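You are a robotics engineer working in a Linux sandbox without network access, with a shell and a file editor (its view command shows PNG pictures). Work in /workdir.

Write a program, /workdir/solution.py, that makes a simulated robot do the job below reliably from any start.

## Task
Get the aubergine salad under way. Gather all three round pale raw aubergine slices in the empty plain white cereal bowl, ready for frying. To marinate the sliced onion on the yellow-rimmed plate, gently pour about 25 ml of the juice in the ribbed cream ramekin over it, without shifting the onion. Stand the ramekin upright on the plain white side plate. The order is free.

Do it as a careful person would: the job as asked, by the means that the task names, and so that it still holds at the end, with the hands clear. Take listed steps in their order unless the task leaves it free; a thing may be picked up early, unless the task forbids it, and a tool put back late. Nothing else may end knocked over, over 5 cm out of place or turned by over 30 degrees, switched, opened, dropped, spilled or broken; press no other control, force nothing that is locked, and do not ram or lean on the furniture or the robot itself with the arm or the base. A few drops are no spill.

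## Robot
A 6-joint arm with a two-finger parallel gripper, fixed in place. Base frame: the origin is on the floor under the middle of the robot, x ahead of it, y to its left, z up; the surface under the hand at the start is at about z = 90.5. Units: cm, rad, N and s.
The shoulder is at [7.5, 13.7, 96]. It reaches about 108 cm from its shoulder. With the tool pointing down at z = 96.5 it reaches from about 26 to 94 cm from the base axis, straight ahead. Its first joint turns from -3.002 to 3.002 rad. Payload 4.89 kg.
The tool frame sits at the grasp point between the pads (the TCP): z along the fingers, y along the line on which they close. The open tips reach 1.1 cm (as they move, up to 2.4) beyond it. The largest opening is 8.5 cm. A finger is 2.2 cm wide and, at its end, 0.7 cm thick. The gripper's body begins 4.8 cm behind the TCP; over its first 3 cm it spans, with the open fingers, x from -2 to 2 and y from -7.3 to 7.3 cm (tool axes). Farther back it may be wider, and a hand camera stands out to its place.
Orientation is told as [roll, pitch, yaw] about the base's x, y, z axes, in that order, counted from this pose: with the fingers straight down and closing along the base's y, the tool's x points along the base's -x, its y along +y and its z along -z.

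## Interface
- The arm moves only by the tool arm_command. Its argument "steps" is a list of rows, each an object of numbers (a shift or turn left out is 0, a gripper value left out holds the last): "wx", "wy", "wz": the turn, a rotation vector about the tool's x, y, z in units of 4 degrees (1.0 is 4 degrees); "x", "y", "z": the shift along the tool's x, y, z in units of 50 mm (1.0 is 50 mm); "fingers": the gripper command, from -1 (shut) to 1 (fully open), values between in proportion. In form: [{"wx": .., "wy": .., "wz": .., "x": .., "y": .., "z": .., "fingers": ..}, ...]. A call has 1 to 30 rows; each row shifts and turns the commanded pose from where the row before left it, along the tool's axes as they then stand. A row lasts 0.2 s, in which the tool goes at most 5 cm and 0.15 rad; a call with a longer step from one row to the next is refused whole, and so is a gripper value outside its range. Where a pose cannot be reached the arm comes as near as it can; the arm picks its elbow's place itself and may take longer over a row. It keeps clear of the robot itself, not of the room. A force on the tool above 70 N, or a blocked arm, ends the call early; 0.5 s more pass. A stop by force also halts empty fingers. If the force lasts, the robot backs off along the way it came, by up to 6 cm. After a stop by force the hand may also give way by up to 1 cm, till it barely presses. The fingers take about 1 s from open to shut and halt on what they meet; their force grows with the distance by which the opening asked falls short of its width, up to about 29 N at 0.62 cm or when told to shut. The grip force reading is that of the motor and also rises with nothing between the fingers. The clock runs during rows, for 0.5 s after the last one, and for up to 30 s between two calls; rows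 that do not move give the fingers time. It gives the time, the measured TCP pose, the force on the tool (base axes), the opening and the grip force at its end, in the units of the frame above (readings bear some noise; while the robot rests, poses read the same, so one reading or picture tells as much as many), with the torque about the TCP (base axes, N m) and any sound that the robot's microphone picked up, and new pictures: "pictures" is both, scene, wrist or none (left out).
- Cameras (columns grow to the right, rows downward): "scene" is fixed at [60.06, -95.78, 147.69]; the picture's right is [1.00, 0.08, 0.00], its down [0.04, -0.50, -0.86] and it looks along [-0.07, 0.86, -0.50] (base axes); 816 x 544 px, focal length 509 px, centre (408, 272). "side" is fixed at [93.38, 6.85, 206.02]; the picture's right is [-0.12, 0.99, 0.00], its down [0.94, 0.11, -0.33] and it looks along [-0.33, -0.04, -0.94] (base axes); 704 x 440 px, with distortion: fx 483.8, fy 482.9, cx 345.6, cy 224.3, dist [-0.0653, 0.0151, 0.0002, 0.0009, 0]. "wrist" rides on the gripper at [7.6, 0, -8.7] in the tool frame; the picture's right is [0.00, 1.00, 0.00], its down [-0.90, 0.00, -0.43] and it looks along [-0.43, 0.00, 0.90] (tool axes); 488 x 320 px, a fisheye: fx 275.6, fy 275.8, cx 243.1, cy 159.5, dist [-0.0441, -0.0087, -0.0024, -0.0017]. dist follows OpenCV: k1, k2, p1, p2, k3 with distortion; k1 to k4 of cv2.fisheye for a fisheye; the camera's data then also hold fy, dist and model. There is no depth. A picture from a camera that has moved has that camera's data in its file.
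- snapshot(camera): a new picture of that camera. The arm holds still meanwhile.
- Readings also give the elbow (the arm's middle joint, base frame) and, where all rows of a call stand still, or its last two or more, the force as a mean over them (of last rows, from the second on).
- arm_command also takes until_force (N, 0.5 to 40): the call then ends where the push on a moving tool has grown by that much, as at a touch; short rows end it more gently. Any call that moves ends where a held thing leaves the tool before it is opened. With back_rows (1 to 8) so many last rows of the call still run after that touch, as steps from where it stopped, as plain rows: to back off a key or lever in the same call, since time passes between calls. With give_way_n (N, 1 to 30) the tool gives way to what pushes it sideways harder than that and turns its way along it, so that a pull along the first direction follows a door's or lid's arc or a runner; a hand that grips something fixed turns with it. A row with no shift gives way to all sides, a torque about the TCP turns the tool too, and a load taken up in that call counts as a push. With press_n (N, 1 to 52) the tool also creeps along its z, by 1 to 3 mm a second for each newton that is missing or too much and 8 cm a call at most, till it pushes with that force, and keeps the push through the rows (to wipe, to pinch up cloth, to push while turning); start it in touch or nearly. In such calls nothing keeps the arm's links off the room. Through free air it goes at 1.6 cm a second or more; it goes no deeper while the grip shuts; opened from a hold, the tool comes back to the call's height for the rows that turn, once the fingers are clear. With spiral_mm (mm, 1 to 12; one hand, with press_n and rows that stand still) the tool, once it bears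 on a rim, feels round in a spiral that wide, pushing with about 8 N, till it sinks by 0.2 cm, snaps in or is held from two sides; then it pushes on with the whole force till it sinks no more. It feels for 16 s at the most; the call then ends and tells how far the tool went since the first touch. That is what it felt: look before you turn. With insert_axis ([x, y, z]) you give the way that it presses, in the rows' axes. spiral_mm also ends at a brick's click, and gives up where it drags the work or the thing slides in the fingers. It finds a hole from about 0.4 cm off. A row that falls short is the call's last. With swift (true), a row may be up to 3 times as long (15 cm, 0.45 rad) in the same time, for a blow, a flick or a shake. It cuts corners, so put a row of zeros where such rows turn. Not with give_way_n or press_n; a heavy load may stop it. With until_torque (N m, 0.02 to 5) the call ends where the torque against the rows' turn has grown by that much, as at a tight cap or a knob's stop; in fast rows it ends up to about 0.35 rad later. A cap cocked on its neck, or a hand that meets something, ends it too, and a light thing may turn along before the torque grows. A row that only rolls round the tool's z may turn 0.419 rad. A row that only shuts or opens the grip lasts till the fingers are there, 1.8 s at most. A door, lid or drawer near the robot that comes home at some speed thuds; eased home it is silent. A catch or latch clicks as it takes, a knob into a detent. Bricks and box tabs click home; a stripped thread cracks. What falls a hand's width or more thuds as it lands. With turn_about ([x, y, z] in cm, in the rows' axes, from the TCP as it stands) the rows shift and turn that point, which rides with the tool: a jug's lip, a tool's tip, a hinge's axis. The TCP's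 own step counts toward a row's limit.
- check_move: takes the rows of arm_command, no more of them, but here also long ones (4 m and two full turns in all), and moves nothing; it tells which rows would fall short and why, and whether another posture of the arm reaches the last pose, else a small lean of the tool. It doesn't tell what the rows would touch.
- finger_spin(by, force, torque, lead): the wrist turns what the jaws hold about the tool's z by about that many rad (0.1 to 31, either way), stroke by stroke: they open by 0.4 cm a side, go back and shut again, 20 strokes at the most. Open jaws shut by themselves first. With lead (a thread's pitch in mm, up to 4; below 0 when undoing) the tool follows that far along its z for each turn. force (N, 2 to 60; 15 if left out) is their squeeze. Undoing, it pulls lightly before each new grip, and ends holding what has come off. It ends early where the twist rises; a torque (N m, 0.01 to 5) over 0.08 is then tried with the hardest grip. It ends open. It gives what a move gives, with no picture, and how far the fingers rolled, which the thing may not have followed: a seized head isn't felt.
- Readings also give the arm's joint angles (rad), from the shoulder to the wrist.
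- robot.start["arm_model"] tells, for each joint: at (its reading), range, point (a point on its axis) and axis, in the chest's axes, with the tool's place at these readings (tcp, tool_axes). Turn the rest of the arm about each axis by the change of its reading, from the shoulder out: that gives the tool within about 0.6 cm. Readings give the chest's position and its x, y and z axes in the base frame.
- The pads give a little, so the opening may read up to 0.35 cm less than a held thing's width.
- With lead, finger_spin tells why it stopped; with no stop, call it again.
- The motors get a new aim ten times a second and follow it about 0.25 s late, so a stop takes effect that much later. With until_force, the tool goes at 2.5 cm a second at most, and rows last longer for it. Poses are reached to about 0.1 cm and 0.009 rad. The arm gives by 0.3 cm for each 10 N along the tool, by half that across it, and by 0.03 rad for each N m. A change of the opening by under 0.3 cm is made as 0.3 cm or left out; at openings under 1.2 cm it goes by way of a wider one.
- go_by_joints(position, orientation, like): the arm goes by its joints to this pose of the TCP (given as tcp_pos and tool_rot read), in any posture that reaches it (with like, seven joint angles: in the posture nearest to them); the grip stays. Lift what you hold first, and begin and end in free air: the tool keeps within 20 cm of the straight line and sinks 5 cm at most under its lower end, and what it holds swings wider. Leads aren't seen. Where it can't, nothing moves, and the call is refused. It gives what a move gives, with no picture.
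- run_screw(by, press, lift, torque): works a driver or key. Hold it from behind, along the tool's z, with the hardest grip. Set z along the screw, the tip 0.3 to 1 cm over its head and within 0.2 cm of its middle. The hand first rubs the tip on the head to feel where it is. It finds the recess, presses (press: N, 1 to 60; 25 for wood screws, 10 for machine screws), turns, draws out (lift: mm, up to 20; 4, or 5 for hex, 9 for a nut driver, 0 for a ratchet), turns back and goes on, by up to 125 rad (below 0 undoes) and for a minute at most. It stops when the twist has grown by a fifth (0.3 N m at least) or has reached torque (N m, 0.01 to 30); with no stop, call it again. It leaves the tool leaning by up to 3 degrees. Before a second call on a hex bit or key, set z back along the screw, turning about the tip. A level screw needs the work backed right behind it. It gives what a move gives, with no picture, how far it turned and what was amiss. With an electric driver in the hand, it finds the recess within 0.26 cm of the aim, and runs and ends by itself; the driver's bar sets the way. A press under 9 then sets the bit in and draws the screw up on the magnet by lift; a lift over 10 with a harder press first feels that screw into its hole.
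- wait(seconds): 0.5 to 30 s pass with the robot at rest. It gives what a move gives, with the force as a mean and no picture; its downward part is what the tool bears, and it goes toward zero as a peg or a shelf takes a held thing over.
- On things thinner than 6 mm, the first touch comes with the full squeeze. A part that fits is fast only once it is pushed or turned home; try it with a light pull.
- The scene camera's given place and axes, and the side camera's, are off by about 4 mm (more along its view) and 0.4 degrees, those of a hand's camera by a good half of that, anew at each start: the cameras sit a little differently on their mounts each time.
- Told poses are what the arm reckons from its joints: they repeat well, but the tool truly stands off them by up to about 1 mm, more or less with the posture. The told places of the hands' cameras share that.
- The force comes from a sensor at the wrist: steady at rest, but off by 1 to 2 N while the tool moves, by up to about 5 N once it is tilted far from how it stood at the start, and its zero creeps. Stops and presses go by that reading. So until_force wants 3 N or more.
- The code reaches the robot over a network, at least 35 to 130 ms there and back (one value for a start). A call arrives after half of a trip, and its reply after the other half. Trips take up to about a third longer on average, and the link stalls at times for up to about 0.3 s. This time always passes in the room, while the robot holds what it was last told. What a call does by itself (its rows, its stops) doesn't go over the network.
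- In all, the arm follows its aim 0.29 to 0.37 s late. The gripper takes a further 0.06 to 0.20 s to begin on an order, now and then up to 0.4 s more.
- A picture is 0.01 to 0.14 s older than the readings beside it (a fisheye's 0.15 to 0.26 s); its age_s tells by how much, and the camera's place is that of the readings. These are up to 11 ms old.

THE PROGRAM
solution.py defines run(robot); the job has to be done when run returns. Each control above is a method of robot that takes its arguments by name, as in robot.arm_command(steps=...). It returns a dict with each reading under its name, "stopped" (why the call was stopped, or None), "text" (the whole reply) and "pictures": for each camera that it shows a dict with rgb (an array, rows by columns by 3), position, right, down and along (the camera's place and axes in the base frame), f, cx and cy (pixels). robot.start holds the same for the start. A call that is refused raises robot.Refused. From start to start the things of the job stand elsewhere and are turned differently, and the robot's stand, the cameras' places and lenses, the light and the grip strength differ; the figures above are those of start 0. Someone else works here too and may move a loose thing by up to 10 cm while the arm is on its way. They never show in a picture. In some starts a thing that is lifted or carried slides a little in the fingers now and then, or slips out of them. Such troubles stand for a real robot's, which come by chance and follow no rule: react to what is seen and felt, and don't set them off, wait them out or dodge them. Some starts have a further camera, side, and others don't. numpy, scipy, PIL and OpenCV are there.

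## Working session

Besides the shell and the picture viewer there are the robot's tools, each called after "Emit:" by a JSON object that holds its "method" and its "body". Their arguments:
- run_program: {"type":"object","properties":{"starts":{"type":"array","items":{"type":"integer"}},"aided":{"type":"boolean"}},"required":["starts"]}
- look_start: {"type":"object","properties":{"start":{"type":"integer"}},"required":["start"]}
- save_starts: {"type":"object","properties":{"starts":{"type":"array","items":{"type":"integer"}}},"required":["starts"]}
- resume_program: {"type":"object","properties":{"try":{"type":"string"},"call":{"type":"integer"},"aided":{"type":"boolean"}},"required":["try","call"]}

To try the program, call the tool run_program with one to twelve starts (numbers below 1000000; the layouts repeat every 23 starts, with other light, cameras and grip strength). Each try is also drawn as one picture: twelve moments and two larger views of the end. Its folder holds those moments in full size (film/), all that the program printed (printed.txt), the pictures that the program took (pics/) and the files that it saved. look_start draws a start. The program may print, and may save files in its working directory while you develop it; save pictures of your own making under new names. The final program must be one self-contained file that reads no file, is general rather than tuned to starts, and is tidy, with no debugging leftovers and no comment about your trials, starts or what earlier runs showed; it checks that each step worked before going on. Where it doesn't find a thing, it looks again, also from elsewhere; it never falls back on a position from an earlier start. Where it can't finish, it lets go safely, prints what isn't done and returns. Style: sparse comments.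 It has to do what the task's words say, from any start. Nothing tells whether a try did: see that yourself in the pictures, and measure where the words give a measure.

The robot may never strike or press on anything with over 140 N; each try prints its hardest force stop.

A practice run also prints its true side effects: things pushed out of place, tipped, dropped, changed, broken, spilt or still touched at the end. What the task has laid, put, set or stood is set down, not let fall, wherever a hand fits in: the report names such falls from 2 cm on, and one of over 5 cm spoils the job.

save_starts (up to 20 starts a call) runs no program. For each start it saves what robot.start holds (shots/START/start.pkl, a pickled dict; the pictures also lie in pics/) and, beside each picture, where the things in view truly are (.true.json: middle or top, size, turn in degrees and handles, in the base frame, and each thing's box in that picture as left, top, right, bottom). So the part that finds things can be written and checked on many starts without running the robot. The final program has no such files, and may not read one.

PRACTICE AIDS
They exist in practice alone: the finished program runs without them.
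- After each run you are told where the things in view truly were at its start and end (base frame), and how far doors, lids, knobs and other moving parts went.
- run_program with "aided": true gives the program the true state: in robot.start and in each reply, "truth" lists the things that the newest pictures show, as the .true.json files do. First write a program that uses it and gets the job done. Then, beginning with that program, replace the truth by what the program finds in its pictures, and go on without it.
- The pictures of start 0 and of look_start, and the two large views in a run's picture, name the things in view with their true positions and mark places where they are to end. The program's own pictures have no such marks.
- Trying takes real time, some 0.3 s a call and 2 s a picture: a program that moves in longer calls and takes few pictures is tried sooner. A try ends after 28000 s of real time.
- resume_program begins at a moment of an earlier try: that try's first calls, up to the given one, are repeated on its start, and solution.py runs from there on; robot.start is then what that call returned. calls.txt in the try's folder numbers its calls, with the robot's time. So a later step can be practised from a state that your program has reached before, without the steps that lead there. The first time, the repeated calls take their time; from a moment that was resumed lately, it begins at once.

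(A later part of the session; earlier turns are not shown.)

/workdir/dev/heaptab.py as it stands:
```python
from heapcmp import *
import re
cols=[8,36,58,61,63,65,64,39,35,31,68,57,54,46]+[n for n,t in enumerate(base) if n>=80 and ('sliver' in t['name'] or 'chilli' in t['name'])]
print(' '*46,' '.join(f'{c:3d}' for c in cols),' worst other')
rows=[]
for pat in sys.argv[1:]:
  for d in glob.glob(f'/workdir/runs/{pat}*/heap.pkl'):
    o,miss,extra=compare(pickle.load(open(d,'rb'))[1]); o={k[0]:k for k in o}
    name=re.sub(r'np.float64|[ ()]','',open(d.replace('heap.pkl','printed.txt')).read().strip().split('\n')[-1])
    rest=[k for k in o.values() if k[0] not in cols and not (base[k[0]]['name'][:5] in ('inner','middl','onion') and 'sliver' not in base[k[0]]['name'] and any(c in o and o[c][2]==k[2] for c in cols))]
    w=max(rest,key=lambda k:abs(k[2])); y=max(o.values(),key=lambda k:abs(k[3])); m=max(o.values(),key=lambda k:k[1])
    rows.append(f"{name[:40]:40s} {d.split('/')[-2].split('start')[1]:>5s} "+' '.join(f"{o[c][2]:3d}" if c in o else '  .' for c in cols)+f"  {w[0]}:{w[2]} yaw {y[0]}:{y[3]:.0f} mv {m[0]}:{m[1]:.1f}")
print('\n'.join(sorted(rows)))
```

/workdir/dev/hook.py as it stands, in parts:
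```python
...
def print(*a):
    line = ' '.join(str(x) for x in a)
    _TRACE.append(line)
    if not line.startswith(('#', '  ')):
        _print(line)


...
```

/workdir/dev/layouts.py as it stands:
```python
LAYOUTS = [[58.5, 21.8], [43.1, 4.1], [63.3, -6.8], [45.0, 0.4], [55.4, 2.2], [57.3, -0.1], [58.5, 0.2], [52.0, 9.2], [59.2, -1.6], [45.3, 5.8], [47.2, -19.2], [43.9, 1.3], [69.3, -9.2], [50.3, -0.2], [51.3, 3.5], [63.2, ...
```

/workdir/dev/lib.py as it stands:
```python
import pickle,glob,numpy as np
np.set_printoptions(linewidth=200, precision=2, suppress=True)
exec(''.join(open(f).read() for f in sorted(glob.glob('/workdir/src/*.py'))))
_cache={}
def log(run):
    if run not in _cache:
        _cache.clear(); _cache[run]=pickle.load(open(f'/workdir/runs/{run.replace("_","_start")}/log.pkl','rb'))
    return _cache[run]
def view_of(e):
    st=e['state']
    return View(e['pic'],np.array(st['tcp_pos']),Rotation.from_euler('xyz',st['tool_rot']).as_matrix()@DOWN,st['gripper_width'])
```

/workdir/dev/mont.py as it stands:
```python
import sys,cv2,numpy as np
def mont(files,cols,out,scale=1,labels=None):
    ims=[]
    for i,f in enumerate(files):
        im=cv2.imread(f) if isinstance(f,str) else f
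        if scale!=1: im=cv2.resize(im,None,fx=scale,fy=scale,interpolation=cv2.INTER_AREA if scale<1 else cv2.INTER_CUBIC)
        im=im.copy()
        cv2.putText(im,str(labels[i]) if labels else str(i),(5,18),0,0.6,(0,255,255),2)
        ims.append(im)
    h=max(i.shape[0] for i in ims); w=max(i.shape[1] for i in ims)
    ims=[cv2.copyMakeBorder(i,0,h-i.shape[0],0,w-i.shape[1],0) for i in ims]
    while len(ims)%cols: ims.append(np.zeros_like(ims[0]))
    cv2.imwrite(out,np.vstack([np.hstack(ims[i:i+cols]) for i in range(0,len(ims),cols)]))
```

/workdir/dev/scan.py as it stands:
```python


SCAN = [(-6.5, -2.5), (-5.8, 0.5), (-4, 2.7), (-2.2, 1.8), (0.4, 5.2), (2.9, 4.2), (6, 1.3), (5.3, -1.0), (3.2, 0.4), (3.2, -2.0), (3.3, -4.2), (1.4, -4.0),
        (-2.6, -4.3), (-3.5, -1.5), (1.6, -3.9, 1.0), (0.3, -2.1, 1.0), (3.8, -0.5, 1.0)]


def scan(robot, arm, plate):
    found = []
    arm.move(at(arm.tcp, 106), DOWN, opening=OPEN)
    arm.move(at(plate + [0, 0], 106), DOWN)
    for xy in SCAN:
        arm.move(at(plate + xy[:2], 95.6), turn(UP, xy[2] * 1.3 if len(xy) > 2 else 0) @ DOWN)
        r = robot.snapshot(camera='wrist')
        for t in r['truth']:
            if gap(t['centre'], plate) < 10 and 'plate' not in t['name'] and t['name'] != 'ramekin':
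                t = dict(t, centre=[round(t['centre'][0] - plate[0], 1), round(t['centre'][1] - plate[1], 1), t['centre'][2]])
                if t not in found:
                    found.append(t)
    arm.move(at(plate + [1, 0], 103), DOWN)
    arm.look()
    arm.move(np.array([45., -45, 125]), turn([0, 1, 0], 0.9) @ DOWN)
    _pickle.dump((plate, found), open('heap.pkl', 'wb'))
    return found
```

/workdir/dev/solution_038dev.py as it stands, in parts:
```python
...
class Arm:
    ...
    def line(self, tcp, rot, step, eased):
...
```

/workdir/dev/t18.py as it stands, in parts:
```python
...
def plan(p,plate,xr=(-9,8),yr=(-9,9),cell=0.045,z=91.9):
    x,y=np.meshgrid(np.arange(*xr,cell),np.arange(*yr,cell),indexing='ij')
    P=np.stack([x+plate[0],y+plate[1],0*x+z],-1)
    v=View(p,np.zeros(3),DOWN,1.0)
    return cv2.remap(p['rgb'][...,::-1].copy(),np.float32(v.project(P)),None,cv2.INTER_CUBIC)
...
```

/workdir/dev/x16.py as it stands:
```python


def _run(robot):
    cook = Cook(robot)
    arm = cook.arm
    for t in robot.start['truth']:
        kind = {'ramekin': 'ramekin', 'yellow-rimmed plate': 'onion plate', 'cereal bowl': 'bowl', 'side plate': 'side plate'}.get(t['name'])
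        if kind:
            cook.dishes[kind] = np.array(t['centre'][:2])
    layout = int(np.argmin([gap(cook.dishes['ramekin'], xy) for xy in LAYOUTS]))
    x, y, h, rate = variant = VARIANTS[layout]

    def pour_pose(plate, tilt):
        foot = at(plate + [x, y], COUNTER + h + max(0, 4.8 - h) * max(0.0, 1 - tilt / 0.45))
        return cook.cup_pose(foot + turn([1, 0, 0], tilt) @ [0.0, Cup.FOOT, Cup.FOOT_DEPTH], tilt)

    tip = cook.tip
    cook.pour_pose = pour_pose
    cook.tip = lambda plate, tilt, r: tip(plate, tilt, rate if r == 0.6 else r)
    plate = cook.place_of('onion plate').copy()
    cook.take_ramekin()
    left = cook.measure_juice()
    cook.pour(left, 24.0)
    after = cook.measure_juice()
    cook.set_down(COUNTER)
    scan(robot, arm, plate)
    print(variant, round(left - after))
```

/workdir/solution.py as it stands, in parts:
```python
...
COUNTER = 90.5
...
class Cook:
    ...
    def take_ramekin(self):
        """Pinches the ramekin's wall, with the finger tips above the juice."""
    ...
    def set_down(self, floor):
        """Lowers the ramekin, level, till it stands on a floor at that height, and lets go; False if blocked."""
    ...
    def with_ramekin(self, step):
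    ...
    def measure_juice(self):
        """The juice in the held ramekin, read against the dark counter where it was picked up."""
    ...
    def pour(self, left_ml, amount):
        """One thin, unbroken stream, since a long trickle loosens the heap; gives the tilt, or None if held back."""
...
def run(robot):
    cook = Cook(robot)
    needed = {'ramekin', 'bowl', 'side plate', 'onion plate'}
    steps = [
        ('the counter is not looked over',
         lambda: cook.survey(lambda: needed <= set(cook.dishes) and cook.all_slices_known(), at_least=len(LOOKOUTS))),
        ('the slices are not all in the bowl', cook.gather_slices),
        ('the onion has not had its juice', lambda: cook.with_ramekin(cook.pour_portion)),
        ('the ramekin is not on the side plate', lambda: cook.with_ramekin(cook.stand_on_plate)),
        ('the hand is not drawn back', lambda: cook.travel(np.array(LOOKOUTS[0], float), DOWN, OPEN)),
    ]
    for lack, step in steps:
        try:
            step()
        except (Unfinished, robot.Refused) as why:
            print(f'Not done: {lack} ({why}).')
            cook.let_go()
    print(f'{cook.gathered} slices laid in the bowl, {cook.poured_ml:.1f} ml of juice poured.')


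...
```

```bash
cd /workdir; for n in 024 026 027 038; do d=$(ls -d runs/${n}_* | head -1); echo == $d; grep -n "DRIP_SPOT =\|POUR_" $d/solution.py | head -5; sed -n '/def pour_pose/,/def pour_portion/p' $d/solution.py | grep -v '^\s*$' | cut -c1-150; done
```

```text
== runs/024_start52
530:DRIP_SPOT = np.array([0.7, -3.7])
    def pour_pose(self, plate, tilt):
        """Slow juice runs down the outer wall and drips from the foot, which stays close over the heap's low side."""
        foot = at(plate + DRIP_SPOT, COUNTER + 3.3 + 1.5 * max(0.0, 1 - tilt / 0.45))
        return self.cup_pose(foot + turn([1, 0, 0], tilt) @ [0.0, Cup.FOOT, Cup.FOOT_DEPTH], tilt)
    def tip(self, plate, tilt, degrees_a_row):
        now = self.held_cup().tilt()
        rows = 1 + int(abs(np.degrees(tilt - now)) / degrees_a_row)
        stopped = self.arm.follow([self.pour_pose(plate, t) for t in np.linspace(now, tilt, rows + 1)[1:]])
        if stopped:
            raise Unfinished(stopped)
    def pour(self, left_ml, amount):
        """Tips briskly to short of where the juice runs, then drip by drip; gives the tilt, or None if it broke off."""
        begin, end = (brim_tilt(ml) + self.tilt_error for ml in (left_ml, left_ml - amount))
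        self.hover('onion plate', lambda xy: self.pour_pose(xy, 0.0))
        plate, reached = self.dishes['onion plate'], None
        stages = [(begin - 0.11, 2.0), (begin - 0.06, 0.4)]
        stages += [(tilt, 0.08) for tilt in np.linspace(begin - 0.06, end, 4)[1:]]
        for tilt, pace in stages:
            if self.hold() < 1.05 or gap(self.dishes['onion plate'], plate) > 2:
                break
            self.ml_before_pour = left_ml
            self.tip(plate, tilt, pace)
            self.spot(self.look(), 'onion plate')
        else:
            self.arm.wait(1.0)
            reached = self.held_cup().tilt()
        self.tip(plate, 0.0, 2.5)
        return reached
    def pour_portion(self):
== runs/026_start1001
530:DRIP_SPOT = np.array([0.7, -3.7])
    def pour_pose(self, plate, tilt):
        """Slow juice runs down the outer wall and drips from the foot, which stays close over the heap's low side."""
        foot = at(plate + DRIP_SPOT, COUNTER + 3.3 + 1.5 * max(0.0, 1 - tilt / 0.45))
        return self.cup_pose(foot + turn([1, 0, 0], tilt) @ [0.0, Cup.FOOT, Cup.FOOT_DEPTH], tilt)
    def tip(self, plate, tilt, degrees_a_row):
        now = self.held_cup().tilt()
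        rows = 1 + int(abs(np.degrees(tilt - now)) / degrees_a_row)
        stopped = self.arm.follow([self.pour_pose(plate, t) for t in np.linspace(now, tilt, rows + 1)[1:]])
        if stopped:
            raise Unfinished(stopped)
    def pour(self, left_ml, amount):
        """Tips to just short of where the juice runs, then drip by drip; gives the tilt, or None if it broke off."""
        begin, end = (brim_tilt(ml) + self.tilt_error for ml in (left_ml, left_ml - amount))
        self.hover('onion plate', lambda xy: self.pour_pose(xy, 0.0))
        plate, reached = self.dishes['onion plate'], None
        stages = [(begin - 0.11, 2.0), (begin - 0.06, 0.4)]
        stages += [(tilt, 0.08) for tilt in np.linspace(begin - 0.06, end, 4)[1:]]
        for tilt, pace in stages:
            if self.hold() < 1.05 or gap(self.dishes['onion plate'], plate) > 2:
                break
            self.ml_before_pour = left_ml
            self.tip(plate, tilt, pace)
            self.spot(self.look(), 'onion plate')
        else:
            self.arm.wait(1.0)
            reached = self.held_cup().tilt()
        self.tip(plate, 0.0, 2.5)
        return reached
    def pour_portion(self):
== runs/027_start13577
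530:DRIP_SPOT = np.array([0.7, -3.7])
    def pour_pose(self, plate, tilt):
        """Slow juice runs down the outer wall and drips from the foot, which stays close over the heap's low side."""
        foot = at(plate + DRIP_SPOT, COUNTER + 3.3 + 1.5 * max(0.0, 1 - tilt / 0.45))
        return self.cup_pose(foot + turn([1, 0, 0], tilt) @ [0.0, Cup.FOOT, Cup.FOOT_DEPTH], tilt)
    def tip(self, plate, tilt, degrees_a_row):
        now = self.held_cup().tilt()
        rows = 1 + int(abs(np.degrees(tilt - now)) / degrees_a_row)
        stopped = self.arm.follow([self.pour_pose(plate, t) for t in np.linspace(now, tilt, rows + 1)[1:]])
        if stopped:
            raise Unfinished(stopped)
    def pour(self, left_ml, amount):
        """Tips to just short of where the juice runs, then drip by drip; gives the tilt, or None if it broke off."""
        begin, end = (brim_tilt(ml) + self.tilt_error for ml in (left_ml, left_ml - amount))
        self.hover('onion plate', lambda xy: self.pour_pose(xy, 0.0))
        plate, reached = self.dishes['onion plate'], None
        stages = [(begin - 0.11, 2.0), (begin - 0.06, 0.4)]
        stages += [(tilt, 0.08) for tilt in np.linspace(begin - 0.06, end, 4)[1:]]
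        for tilt, pace in stages:
            if self.hold() < 1.05 or gap(self.dishes['onion plate'], plate) > 2:
                break
            self.ml_before_pour = left_ml
            self.tip(plate, tilt, pace)
            self.spot(self.look(), 'onion plate')
        else:
            self.arm.wait(1.0)
            reached = self.held_cup().tilt()
        self.tip(plate, 0.0, 2.5)
        return reached
    def pour_portion(self):
== runs/038_start75
565:DRIP_SPOT = np.array([0.7, -3.7])
566:POUR_LAG = 0.02
576:        self.poured_ml, self.tilt_error = 0.0, POUR_LAG
    def pour_pose(self, plate, tilt):
        """The juice runs down the outer wall and leaves by the foot, which stays close over the heap's low side."""
        foot = at(plate + DRIP_SPOT, COUNTER + 3.3 + 1.5 * max(0.0, 1 - tilt / 0.45))
        return self.cup_pose(foot + turn([1, 0, 0], tilt) @ [0.0, Cup.FOOT, Cup.FOOT_DEPTH], tilt)
    def tip(self, plate, tilt, degrees_a_row):
        now = self.held_cup().tilt()
        rows = 1 + int(abs(np.degrees(tilt - now)) / degrees_a_row)
        stopped = self.arm.follow([self.pour_pose(plate, t) for t in np.linspace(now, tilt, rows + 1)[1:]])
        if stopped:
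            raise Unfinished(stopped)
    def pour(self, left_ml, amount):
        """One thin, unbroken stream, since a long trickle loosens the heap; gives the tilt, or None if held back."""
        begin, end = (brim_tilt(ml) + self.tilt_error for ml in (left_ml, left_ml - amount))
        self.hover('onion plate', lambda xy: self.pour_pose(xy, 0.0))
        plate, reached = self.dishes['onion plate'], None
        self.ml_before_pour = left_ml
        self.tip(plate, begin - 0.11, 2.0)
        self.spot(self.look(), 'onion plate')
        if self.hold() > 1.05 and gap(self.dishes['onion plate'], plate) < 2:
            self.tip(plate, end, 0.6)
            self.arm.wait(1.0)
            reached = self.held_cup().tilt()
        self.tip(plate, 0.0, 2.5)
        return reached
    def pour_portion(self):
```

```bash
cd /workdir/dev; cat t31.py; cat t18.py | head -40; cat mkheap2.py | head -30
```

```text
import cv2,glob,numpy as np,sys,pickle
from mont import mont
ims=[];lab=[]
for d in sorted(glob.glob(f'/workdir/runs/{sys.argv[1]}_*/'),key=lambda d:open(d+'printed.txt').read().strip().split('\n')[-1]):
    L=pickle.load(open(d+'log.pkl','rb'))
    ims.append(cv2.resize(L[-1]['pic']['rgb'][5:235,105:375,::-1],(400,340),interpolation=cv2.INTER_CUBIC)); lab.append(open(d+'printed.txt').read().strip().split('\n')[-1])
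mont(ims,4,'/workdir/dev/a.png',1.0,lab)
from lib import *
from mont import mont
import sys,json
def pics(run):
    out=[]
    for f in sorted(glob.glob(f'/workdir/runs/{run.replace("_","_start")}/pics/*_wrist.json')):
        p=json.load(open(f)); p['rgb']=cv2.imread(f[:-4]+'png')[...,::-1]
        out.append((f.split('/')[-1][:3],p))
    return out
def plan(p,plate,xr=(-9,8),yr=(-9,9),cell=0.045,z=91.9):
    x,y=np.meshgrid(np.arange(*xr,cell),np.arange(*yr,cell),indexing='ij')
    P=np.stack([x+plate[0],y+plate[1],0*x+z],-1)
    v=View(p,np.zeros(3),DOWN,1.0)
    return cv2.remap(p['rgb'][...,::-1].copy(),np.float32(v.project(P)),None,cv2.INTER_CUBIC)
if __name__=='__main__':
    ims=[];lab=[]
    for run,plate in (('027_13577',(77.8,7.8)),('027_35791',(77.8,2.8)),('027_2003',(82.8,2.8))):
        near=[(n,p) for n,p in pics(run) if gap(p['position'],plate)<22 and p['position'][2]<115 and p['position'][0]>plate[0]-12]
        print(run,[n for n,_ in near])
        pick=[near[i] for i in np.linspace(1,len(near)-1,5).round().astype(int)]
        for n,p in pick: ims.append(plan(p,plate)); lab.append(run[4:]+' '+n)
    mont(ims,5,'/workdir/dev/a.png',1.0,lab)
import pickle,sys,glob,numpy as np
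for d in sorted(glob.glob(f'/workdir/runs/{sys.argv[1]}_*/')):
    L=pickle.load(open(d+'log.pkl','rb'))
    plate=None
    for e in L:
        for t in e['truth'] or []:
            if t['name']=='yellow-rimmed plate': plate=np.array(t['centre'][:2])
    found=[]
    for e in L[-18:-1]:
        for t in e['truth']:
            if np.hypot(*(np.array(t['centre'][:2])-plate))<10 and 'plate' not in t['name'] and t['name']!='ramekin':
                t=dict(t,centre=[round(t['centre'][0]-plate[0],1),round(t['centre'][1]-plate[1],1),t['centre'][2]])
                if t not in found: found.append(t)
    pickle.dump((plate,found),open(d+'heap.pkl','wb'))
    print(d,len(found))
```

```bash
cd /workdir/dev; cat > t32.py <<'EOF'
from t18 import *
import pickle
ims=[]
for run in ('043_start8','043_start2'):
    L=pickle.load(open(f'/workdir/runs/{run}/log.pkl','rb'))
    plate=pickle.load(open(f'/workdir/runs/{run}/heap.pkl','rb'))[0]
    cell=0.025
    im=plan(L[-1]['pic'],plate,(-9,9),(-9,9),cell,92.0)
    for k in range(-8,9,2):
        p=int((k+9)/cell)
        cv2.line(im,(p,0),(p,720),(0,255,255),1) if k==0 else cv2.line(im,(p,0),(p,12),(0,255,255),1)
        cv2.line(im,(0,p),(720,p),(0,255,255),1) if k==0 else cv2.line(im,(0,p),(12,p),(0,255,255),1)
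        cv2.putText(im,f'y{k}',(p+2,26),0,0.5,(255,0,0),1); cv2.putText(im,f'x{k}',(14,p+4),0,0.5,(255,0,0),1)
    for s in ((0.7,-3.7),(-4.6,-3.6),(-2.4,-2.8),(6.5,-1.2)):
        cv2.circle(im,(int((s[1]+9)/cell),int((s[0]+9)/cell)),12,(0,0,255),2)
    ims.append(im)
cv2.imwrite('a.png',np.hstack(ims))
EOF
python3 t32.py
```

```text
(no output)
```

View /workdir/dev/a.png

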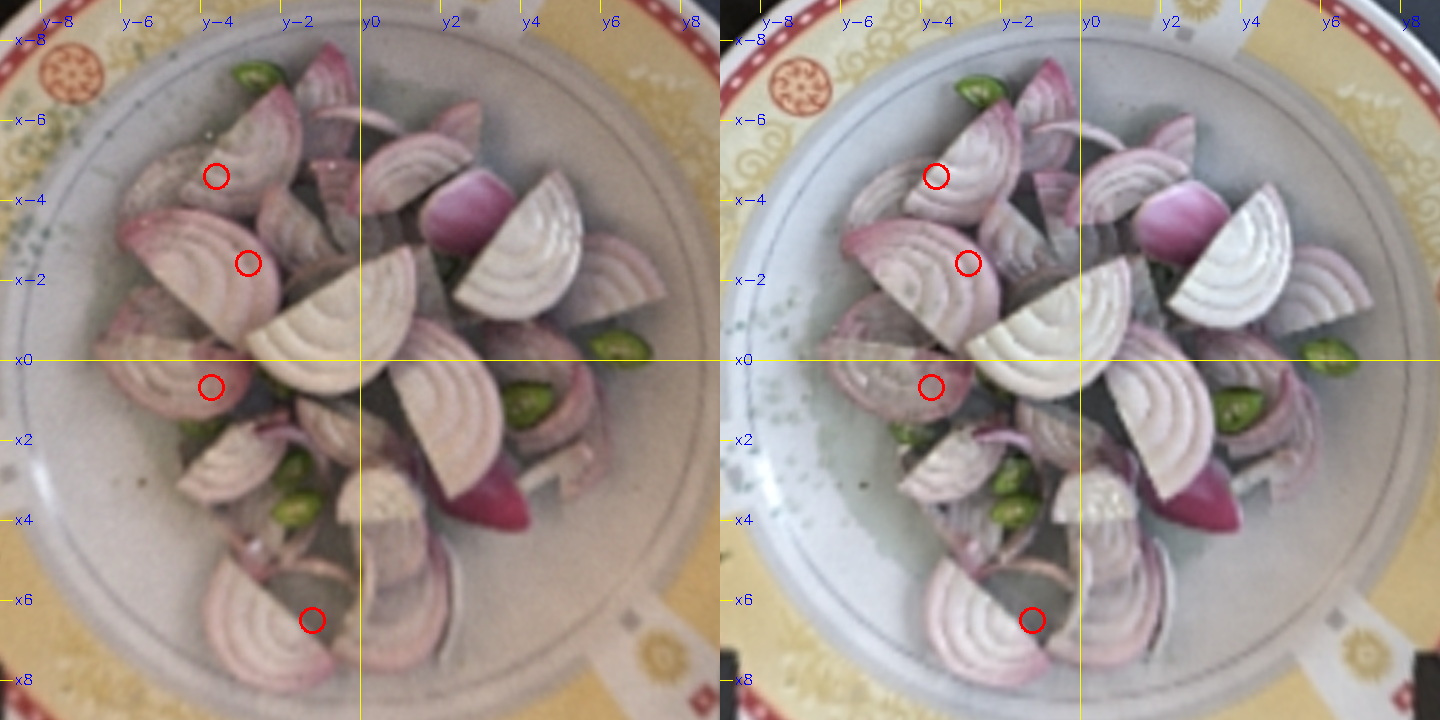

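```bash
cd /workdir; cat > dev/v.py <<'EOF'
V1, V3 = (0.7, -3.7, 5.3, 0.6), (-4.4, -3.2, 4.0, 0.6)
VARIANTS = [V1, V3] * 6
EOF
cat src/*.py dev/hook.py dev/scan.py dev/layouts.py dev/v.py dev/x16.py > solution.py
```

```text
(no output)
```

Emit:
{"method": "run_program", "body": {"starts": [23,24,25,26,27,28,29,30,31,32,33,34], "aided": true}}

```text
start 23: the program ran to its end; ended at 102 s after 78 calls; force stops 0; side effects: none; picture: runs/048_start23/film.png
truly, at the start (base frame, cm): raw aubergine slice middle [46.2, 21.0, 90.8], turned 56.0 degrees; cereal bowl middle [52.8, 42.7, 93.9], turned -66.0 degrees; raw aubergine slice middle [64.9, 11.7, 90.8], turned -143.0 degrees; raw aubergine slice middle [46.7, 6.7, 90.8], turned -112.0 degrees; ramekin middle [58.5, 21.8, 92.8], turned 179.0 degrees; yellow-rimmed plate middle [82.8, 2.8, 91.8], turned -90.0 degrees; side plate middle [54.1, -40.0, 91.5], turned 138.0 degrees
truly, at the end (base frame, cm): raw aubergine slice middle [46.2, 21.0, 90.8], turned 56.0 degrees; cereal bowl middle [52.8, 42.7, 93.9], turned -66.0 degrees; raw aubergine slice middle [64.9, 11.7, 90.8], turned -143.0 degrees; raw aubergine slice middle [46.7, 6.7, 90.8], turned -112.0 degrees; ramekin middle [58.5, 21.9, 92.8], turned -180.0 degrees; yellow-rimmed plate middle [82.8, 2.8, 91.8], turned -90.0 degrees; side plate middle [54.1, -40.0, 91.5], turned 138.0 degrees
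(0.7, -3.7, 5.3, 0.6) 24

start 24: the program ran to its end; ended at 106 s after 78 calls; force stops 0; side effects: none; picture: runs/048_start24/film.png
truly, at the start (base frame, cm): raw aubergine slice middle [54.2, 20.2, 90.8], turned -61.0 degrees; cereal bowl middle [62.0, 41.8, 93.9], turned -75.0 degrees; raw aubergine slice middle [43.9, 29.5, 90.8], turned 87.0 degrees; raw aubergine slice middle [39.6, 15.6, 90.8], turned 34.0 degrees; ramekin middle [43.1, 4.1, 92.8], turned 27.0 degrees; yellow-rimmed plate middle [77.8, 2.8, 91.8], turned -90.0 degrees; side plate middle [49.7, -24.1, 91.5], turned 100.0 degrees
truly, at the end (base frame, cm): raw aubergine slice middle [54.2, 20.2, 90.8], turned -61.0 degrees; cereal bowl middle [62.0, 41.8, 93.9], turned -75.0 degrees; raw aubergine slice middle [43.9, 29.5, 90.8], turned 87.0 degrees; raw aubergine slice middle [39.6, 15.6, 90.8], turned 34.0 degrees; ramekin middle [43.1, 4.0, 92.8], turned 27.0 degrees; yellow-rimmed plate middle [77.8, 2.8, 91.8], turned -90.0 degrees; side plate middle [49.7, -24.1, 91.5], turned 100.0 degrees
(-4.4, -3.2, 4.0, 0.6) 25

start 25: the program ran to its end; ended at 104 s after 78 calls; force stops 0; side effects: none; picture: runs/048_start25/film.png
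truly, at the start (base frame, cm): raw aubergine slice middle [47.7, 7.6, 90.8], turned 119.0 degrees; cereal bowl middle [48.1, 57.0, 93.9], turned 175.0 degrees; raw aubergine slice middle [55.8, 11.5, 90.8], turned -129.0 degrees; raw aubergine slice middle [44.9, 32.0, 90.8], turned -30.0 degrees; ramekin middle [63.3, -6.8, 92.8], turned -105.0 degrees; yellow-rimmed plate middle [82.8, 2.8, 91.8], turned -90.0 degrees; side plate middle [53.8, -28.6, 91.5], turned 113.0 degrees; fried aubergine slice middle [79.7, 20.5, 93.4], turned -90.0 degrees; outer onion layer middle [78.1, 3.9, 92.0], turned 100.0 degrees; fried aubergine slice middle [79.0, 21.6, 92.3], turned -44.0 degrees; fried aubergine slice middle [79.0, 20.3, 92.0], turned -73.0 degrees; fried aubergine slice middle [80.1, 18.9, 92.5], turned -46.0 degrees; red onion piece middle [79.3, 5.5, 92.1], turned -123.0 degrees; fried aubergine strip middle [79.4, 24.8, 93.2], turned -106.0 degrees; fried aubergine slice middle [81.2, 20.5, 93.6], turned 170.0 degrees; inner onion layer middle [79.9, 6.7, 92.1], turned -48.0 degrees
truly, at the end (base frame, cm): raw aubergine slice middle [47.7, 7.6, 90.8], turned 119.0 degrees; cereal bowl middle [48.1, 57.0, 93.9], turned 175.0 degrees; raw aubergine slice middle [55.8, 11.5, 90.8], turned -129.0 degrees; raw aubergine slice middle [44.9, 32.0, 90.8], turned -30.0 degrees; ramekin middle [63.3, -6.9, 92.8], turned -105.0 degrees; yellow-rimmed plate middle [82.8, 2.8, 91.8], turned -90.0 degrees; side plate middle [53.8, -28.6, 91.5], turned 113.0 degrees
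(0.7, -3.7, 5.3, 0.6) 22

start 26: the program ran to its end; ended at 114 s after 78 calls; force stops 0; side effects: none; picture: runs/048_start26/film.png
truly, at the start (base frame, cm): raw aubergine slice middle [39.6, 28.0, 90.8], turned 49.0 degrees; cereal bowl middle [57.9, 41.4, 93.9], turned -72.0 degrees; raw aubergine slice middle [58.1, 4.4, 90.8], turned 160.0 degrees; raw aubergine slice middle [42.8, 16.9, 90.8], turned 163.0 degrees; ramekin middle [45.0, 0.4, 92.8], turned 151.0 degrees; yellow-rimmed plate middle [77.8, 2.8, 91.8], turned -90.0 degrees; side plate middle [49.2, -35.6, 91.5], turned 8.0 degrees; tongs middle [78.6, -32.6, 92.0], turned -2.0 degrees; teaspoon middle [75.0, -26.5, 91.2], turned 3.0 degrees
truly, at the end (base frame, cm): raw aubergine slice middle [39.6, 28.0, 90.8], turned 49.0 degrees; cereal bowl middle [57.9, 41.4, 93.9], turned -72.0 degrees; raw aubergine slice middle [58.1, 4.4, 90.8], turned 160.0 degrees; raw aubergine slice middle [42.8, 16.9, 90.8], turned 163.0 degrees; ramekin middle [45.0, 0.3, 92.8], turned 152.0 degrees; yellow-rimmed plate middle [77.8, 2.8, 91.8], turned -90.0 degrees; side plate middle [49.2, -35.6, 91.5], turned 8.0 degrees
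(-4.4, -3.2, 4.0, 0.6) 29

start 27: the program ran to its end; ended at 113 s after 78 calls; force stops 0; side effects: none; picture: runs/048_start27/film.png
truly, at the start (base frame, cm): raw aubergine slice middle [60.6, 12.9, 90.8], turned -79.0 degrees; cereal bowl middle [58.7, 35.8, 93.9], turned 4.0 degrees; raw aubergine slice middle [44.4, 6.0, 90.8], turned 2.0 degrees; raw aubergine slice middle [62.5, 21.8, 90.8], turned 124.0 degrees; ramekin middle [55.4, 2.2, 92.8], turned -38.0 degrees; yellow-rimmed plate middle [82.8, 2.8, 91.8], turned -90.0 degrees; side plate middle [49.8, -33.0, 91.5], turned -94.0 degrees
truly, at the end (base frame, cm): raw aubergine slice middle [60.6, 12.9, 90.8], turned -79.0 degrees; cereal bowl middle [58.7, 35.8, 93.9], turned 4.0 degrees; raw aubergine slice middle [44.4, 6.0, 90.8], turned 2.0 degrees; raw aubergine slice middle [62.5, 21.8, 90.8], turned 124.0 degrees; ramekin middle [55.4, 2.1, 92.8], turned -39.0 degrees; yellow-rimmed plate middle [82.8, 2.8, 91.8], turned -90.0 degrees; side plate middle [49.8, -33.0, 91.5], turned -94.0 degrees
(0.7, -3.7, 5.3, 0.6) 28

start 28: the program ran to its end; ended at 103 s after 78 calls; force stops 0; side effects: onion heart tipped; onion layer tipped; onion layer tipped; onion layer tipped; onion heart tipped; onion layer tipped; picture: runs/048_start28/film.png
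truly, at the start (base frame, cm): raw aubergine slice middle [62.9, 24.1, 90.8], turned -105.0 degrees; cereal bowl middle [55.7, 46.8, 93.9], turned -86.0 degrees; raw aubergine slice middle [51.5, 28.6, 90.8], turned 65.0 degrees; raw aubergine slice middle [51.3, 13.1, 90.8], turned -41.0 degrees; ramekin middle [57.3, -0.1, 92.8], turned 116.0 degrees; yellow-rimmed plate middle [82.8, 2.8, 91.8], turned -90.0 degrees; side plate middle [52.8, -36.8, 91.5], turned -74.0 degrees
truly, at the end (base frame, cm): raw aubergine slice middle [62.9, 24.1, 90.8], turned -105.0 degrees; cereal bowl middle [55.7, 46.8, 93.9], turned -86.0 degrees; raw aubergine slice middle [51.5, 28.6, 90.8], turned 65.0 degrees; raw aubergine slice middle [51.3, 13.1, 90.8], turned -41.0 degrees; ramekin middle [57.4, 0.0, 92.8], turned 116.0 degrees; yellow-rimmed plate middle [82.8, 2.8, 91.8], turned -90.0 degrees; side plate middle [52.8, -36.8, 91.5], turned -74.0 degrees
(-4.4, -3.2, 4.0, 0.6) 23

start 29: the program ran to its end; ended at 104 s after 77 calls; force stops 0; side effects: none; picture: runs/048_start29/film.png
truly, at the start (base frame, cm): raw aubergine slice middle [60.1, 22.4, 90.8], turned 72.0 degrees; cereal bowl middle [52.6, 43.8, 93.9], turned 160.0 degrees; raw aubergine slice middle [67.4, 23.3, 90.8], turned -2.0 degrees; raw aubergine slice middle [45.5, 23.0, 90.8], turned -70.0 degrees; ramekin middle [58.5, 0.2, 92.8], turned 2.0 degrees; yellow-rimmed plate middle [82.8, -2.2, 91.8], turned -90.0 degrees; side plate middle [55.7, -20.6, 91.5], turned -88.0 degrees
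truly, at the end (base frame, cm): raw aubergine slice middle [60.1, 22.4, 90.8], turned 72.0 degrees; cereal bowl middle [52.6, 43.8, 93.9], turned 160.0 degrees; raw aubergine slice middle [67.4, 23.3, 90.8], turned -2.0 degrees; raw aubergine slice middle [45.5, 23.0, 90.8], turned -70.0 degrees; ramekin middle [58.5, 0.2, 92.8], turned 0.0 degrees; yellow-rimmed plate middle [82.8, -2.2, 91.8], turned -90.0 degrees; side plate middle [55.7, -20.6, 91.5], turned -88.0 degrees
(0.7, -3.7, 5.3, 0.6) 26

start 30: the program ran to its end; ended at 106 s after 78 calls; force stops 0; side effects: none; picture: runs/048_start30/film.png
truly, at the start (base frame, cm): raw aubergine slice middle [60.6, 24.3, 90.8], turned -64.0 degrees; cereal bowl middle [58.3, 46.6, 93.9], turned 172.0 degrees; raw aubergine slice middle [45.0, 25.1, 90.8], turned -100.0 degrees; raw aubergine slice middle [48.3, 33.5, 90.8], turned -95.0 degrees; ramekin middle [52.0, 9.2, 92.8], turned -151.0 degrees; yellow-rimmed plate middle [77.8, 7.8, 91.8], turned -90.0 degrees; side plate middle [51.5, -35.3, 91.5], turned 165.0 degrees
truly, at the end (base frame, cm): raw aubergine slice middle [60.6, 24.3, 90.8], turned -64.0 degrees; cereal bowl middle [58.3, 46.6, 93.9], turned 172.0 degrees; raw aubergine slice middle [45.0, 25.1, 90.8], turned -100.0 degrees; raw aubergine slice middle [48.3, 33.5, 90.8], turned -95.0 degrees; ramekin middle [52.0, 9.1, 92.8], turned -154.0 degrees; yellow-rimmed plate middle [77.8, 7.8, 91.8], turned -90.0 degrees; side plate middle [51.5, -35.3, 91.5], turned 165.0 degrees
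(-4.4, -3.2, 4.0, 0.6) 25

start 31: the program crashed; ended at 17 s after 11 calls; force stops 0; side effects: ramekin is still touched; picture: runs/048_start31/film.png
truly, at the start (base frame, cm): raw aubergine slice middle [49.2, 35.3, 90.8], turned 42.0 degrees; cereal bowl middle [65.9, 43.9, 93.9], turned 47.0 degrees; raw aubergine slice middle [46.1, 0.0, 90.8], turned 142.0 degrees; raw aubergine slice middle [48.3, 11.2, 90.8], turned 17.0 degrees; ramekin middle [59.2, -1.6, 92.8], turned -122.0 degrees; yellow-rimmed plate middle [82.8, 2.8, 91.8], turned -90.0 degrees; side plate middle [56.9, -38.0, 91.5], turned 167.0 degrees
truly, at the end (base frame, cm): raw aubergine slice middle [49.2, 35.3, 90.8], turned 42.0 degrees; cereal bowl middle [65.9, 43.9, 93.9], turned 47.0 degrees; raw aubergine slice middle [46.1, 0.0, 90.8], turned 142.0 degrees; raw aubergine slice middle [48.3, 11.2, 90.8], turned 17.0 degrees; ramekin middle [58.9, -1.5, 92.8], turned -128.0 degrees; yellow-rimmed plate middle [82.8, 2.8, 91.8], turned -90.0 degrees; side plate middle [56.9, -38.0, 91.5], turned 167.0 degrees; outer onion layer middle [78.1, 3.9, 92.0], turned 100.0 degrees; outer onion layer middle [78.0, 0.2, 91.9], turned -48.0 degrees; red onion piece middle [79.3, 5.5, 92.1], turned -123.0 degrees; inner onion layer middle [79.9, 6.8, 92.1], turned -47.0 degrees; onion heart middle [80.9, 2.5, 92.8], turned -64.0 degrees; outer onion layer middle [80.4, -0.7, 92.1], turned 41.0 degrees; middle onion layer middle [80.4, -1.0, 92.1], turned 41.0 degrees; inner onion layer middle [80.5, -1.3, 92.1], turned 41.0 degrees; outer onion layer middle [80.2, 6.9, 92.2], turned -47.0 degrees
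Traceback (most recent call last):
  File "solution.py", line 1083, in run
    _run(_Spy(robot))
    ~~~~^^^^^^^^^^^^^
  File "solution.py", line 1133, in _run
    cook.take_ramekin()
    ~~~~~~~~~~~~~~~~~^^
  File "solution.py", line 877, in take_ramekin
    arm.move(arm.tcp + 1.8 * UP, step=0.4)
    ~~~~~~~~^^^^^^^^^^^^^^^^^^^^^^^^^^^^^^
  File "solution.py", line 498, in move
    stopped = self.follow(self.line(tcp, rot, step, True), opening)
  File "solution.py", line 479, in follow
    raise Retry('it slipped out of the fingers')
<run_path>.Retry: it slipped out of the fingers

start 32: the program ran to its end; ended at 111 s after 78 calls; force stops 0; side effects: none; picture: runs/048_start32/film.png
truly, at the start (base frame, cm): raw aubergine slice middle [40.9, 29.3, 90.8], turned 76.0 degrees; cereal bowl middle [45.2, 45.4, 93.9], turned -8.0 degrees; raw aubergine slice middle [57.3, 18.7, 90.8], turned 101.0 degrees; raw aubergine slice middle [59.7, 39.8, 90.8], turned -63.0 degrees; ramekin middle [45.3, 5.8, 92.8], turned 48.0 degrees; yellow-rimmed plate middle [77.8, 7.8, 91.8], turned -90.0 degrees; side plate middle [50.5, -27.4, 91.5], turned 84.0 degrees
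truly, at the end (base frame, cm): raw aubergine slice middle [40.9, 29.3, 90.8], turned 76.0 degrees; cereal bowl middle [45.2, 45.4, 93.9], turned -8.0 degrees; raw aubergine slice middle [57.3, 18.7, 90.8], turned 101.0 degrees; raw aubergine slice middle [59.7, 39.8, 90.8], turned -63.0 degrees; ramekin middle [45.4, 5.7, 92.8], turned 53.0 degrees; yellow-rimmed plate middle [77.8, 7.8, 91.8], turned -90.0 degrees; side plate middle [50.5, -27.4, 91.5], turned 84.0 degrees
(-4.4, -3.2, 4.0, 0.6) 23

start 33: the program ran to its end; ended at 113 s after 78 calls; force stops 0; side effects: none; picture: runs/048_start33/film.png
truly, at the start (base frame, cm): raw aubergine slice middle [54.6, 16.8, 90.8], turned 175.0 degrees; cereal bowl middle [47.1, 44.0, 93.9], turned 132.0 degrees; raw aubergine slice middle [50.2, 8.8, 90.8], turned -133.0 degrees; raw aubergine slice middle [43.8, 18.1, 90.8], turned 120.0 degrees; ramekin middle [47.2, -19.2, 92.8], turned -80.0 degrees; yellow-rimmed plate middle [77.8, -2.2, 91.8], turned -90.0 degrees; side plate middle [50.2, -38.4, 91.5], turned 167.0 degrees; outer onion layer middle [72.0, -3.3, 91.5], turned -35.0 degrees; outer onion layer middle [73.0, -4.8, 91.9], turned -48.0 degrees; outer onion layer middle [73.1, -1.1, 92.0], turned 100.0 degrees; middle onion layer middle [75.4, -6.0, 92.1], turned 41.0 degrees; outer onion layer middle [75.4, -5.7, 92.1], turned 41.0 degrees; red onion piece middle [74.3, 0.5, 92.1], turned -123.0 degrees; inner onion layer middle [76.2, -2.5, 92.8], turned -64.0 degrees; onion heart middle [74.6, 1.6, 92.0], turned -48.0 degrees; middle onion layer middle [76.5, -2.6, 92.8], turned -64.0 degrees
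truly, at the end (base frame, cm): raw aubergine slice middle [54.6, 16.8, 90.8], turned 175.0 degrees; cereal bowl middle [47.1, 44.0, 93.9], turned 132.0 degrees; raw aubergine slice middle [50.2, 8.8, 90.8], turned -133.0 degrees; raw aubergine slice middle [43.8, 18.1, 90.8], turned 120.0 degrees; ramekin middle [47.2, -19.2, 92.8], turned -80.0 degrees; yellow-rimmed plate middle [77.8, -2.2, 91.8], turned -90.0 degrees; side plate middle [50.2, -38.4, 91.5], turned 167.0 degrees
(0.7, -3.7, 5.3, 0.6) 25

start 34: the program ran to its end; ended at 128 s after 89 calls; force stops 0; side effects: none; picture: runs/048_start34/film.png
truly, at the start (base frame, cm): raw aubergine slice middle [60.6, 9.7, 90.8], turned -133.0 degrees; cereal bowl middle [56.4, 40.2, 93.9], turned -92.0 degrees; raw aubergine slice middle [61.4, 22.6, 90.8], turned 11.0 degrees; raw aubergine slice middle [46.3, 25.0, 90.8], turned -85.0 degrees; ramekin middle [43.9, 1.3, 92.8], turned 64.0 degrees; yellow-rimmed plate middle [77.8, 2.8, 91.8], turned -90.0 degrees; side plate middle [46.9, -24.2, 91.5], turned 129.0 degrees; onion heart middle [72.2, 0.1, 92.0], turned -48.0 degrees; inner onion layer middle [72.5, 0.1, 92.0], turned -48.0 degrees; middle onion layer middle [72.7, 0.1, 91.9], turned -48.0 degrees; outer onion layer middle [72.0, 1.7, 91.5], turned -35.0 degrees; outer onion layer middle [73.0, 0.2, 91.9], turned -48.0 degrees; outer onion layer middle [73.1, 3.9, 92.0], turned 100.0 degrees; middle onion layer middle [73.3, 3.9, 92.0], turned 100.0 degrees; outer onion layer middle [73.6, -2.1, 91.5], turned 126.0 degrees; onion heart middle [75.9, 2.5, 92.8], turned -64.0 degrees
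truly, at the end (base frame, cm): raw aubergine slice middle [60.6, 9.7, 90.8], turned -133.0 degrees; cereal bowl middle [56.4, 40.2, 93.9], turned -92.0 degrees; raw aubergine slice middle [61.4, 22.6, 90.8], turned 11.0 degrees; raw aubergine slice middle [46.3, 25.0, 90.8], turned -85.0 degrees; ramekin middle [44.0, 1.2, 92.8], turned 68.0 degrees; yellow-rimmed plate middle [77.8, 2.8, 91.8], turned -90.0 degrees; side plate middle [46.9, -24.2, 91.5], turned 129.0 degrees
(-4.4, -3.2, 4.0, 0.6) 24
```

```bash
cd /workdir/dev; mv ../runs/048_start31/log.pkl ../runs/048_start31/log.old; sed -i 's/^for d in sorted(glob.glob(f.\/workdir\/runs\/{sys.argv\[1\]}_\*\/.)):/for d in sorted(p[:-7] for p in glob.glob(f"\/workdir\/runs\/{sys.argv[1]}_*\/log.pkl")):/' mkheap2.py; python3 mkheap2.py 048 >/dev/null; python3 heaptab.py 048
```

```text
                                                 8  36  58  61  63  65  64  39  35  31  68  57  54  46  82  91  95  96 102  worst other
-4.4,-3.2,4.0,0.623                         28 -16  -1  -1   1   1   9  -1 -16   . -22  -1   .   1  -1  -1  -9  -2  -2  23  80:161 yaw 28:-109 mv 98:3.8
-4.4,-3.2,4.0,0.623                         32  -3  -1  -1   1   1   9  -1  -3   1  -4  -1   .   1   0   0  -9  -2  -1  31  18:18 yaw 25:-23 mv 17:0.4
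-4.4,-3.2,4.0,0.624                         34  -4  -1  -1   1   1  10  -1  -2   .   1  -1   .   1   0   0   0  -2  -1   0  19:-8 yaw 19:-3 mv 103:0.2
-4.4,-3.2,4.0,0.625                         24  -4  -1  -1   0   1   9  -1  -2   1  -2  -1   .   1   0   0  -9  -1  -1   6  17:9 yaw 19:-3 mv 103:0.2
-4.4,-3.2,4.0,0.625                         30  -4  -1  -1   1   1   9  -1  -2   1   0  -1   0   1   0   0   0  -2  -1   0  19:-9 yaw 19:-3 mv 36:0.2
-4.4,-3.2,4.0,0.629                         26  -4  -1  -1   0   1  10  -1  -2   1  -1  -1   0   1  -1   0   0  -2  -1   6  17:9 yaw 19:-3 mv 103:0.2
0.7,-3.7,5.3,0.622                          25 -10  -1  -1   0   1   9  -1  -3   .   0  -1   0   1   0   0   0  -3  -2   .  19:-9 yaw 19:-3 mv 38:0.2
0.7,-3.7,5.3,0.624                          23  -3   0   0   0   0  10  -1  -1   .   0  -1   .   1   0   0   0  -2  -1   .  19:-5 yaw 39:-3 mv 40:0.2
0.7,-3.7,5.3,0.625                          33  -8   0   0   0   0  10  -1  -5   .   0  -1   .   1   0   0   0  -1  -1   .  19:-5 yaw 19:-2 mv 40:0.2
0.7,-3.7,5.3,0.626                          29 -14  -1  -1  -1   3   8  -1  -9   .  -3  -1   0   1   0   0   1 -27  -4   1  19:-9 yaw 95:-6 mv 36:0.5
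0.7,-3.7,5.3,0.628                          27  -5  -1  -1   0   0  10  -1  -6   1   0  -1   0   0  -1   0   0  -3  -1   .  19:-5 yaw 65:-3 mv 35:0.2
```

```bash
cd /workdir; python3 - <<'EOF'
s=open('dev/x16.py').read()
s=s.replace("""    cook.take_ramekin()
    left = cook.measure_juice()
    cook.pour(left, 24.0)
    after = cook.measure_juice()
    cook.set_down(COUNTER)
""","""    cook.with_ramekin(cook.pour_portion)
    cook.with_ramekin(lambda: cook.set_down(COUNTER))
""").replace("print(variant, round(left - after))","print(variant, '_', round(cook.poured_ml))")
open('dev/x16.py','w').write(s)
EOF
cat > dev/v.py <<'EOF'
V4, V5 = (0.7, -3.7, 5.3, 1.0), (0.3, -4.6, 4.5, 0.6)
VARIANTS = [V4, V5] * 6
EOF
cat src/*.py dev/hook.py dev/scan.py dev/layouts.py dev/v.py dev/x16.py > solution.py
```

```text
(no output)
```

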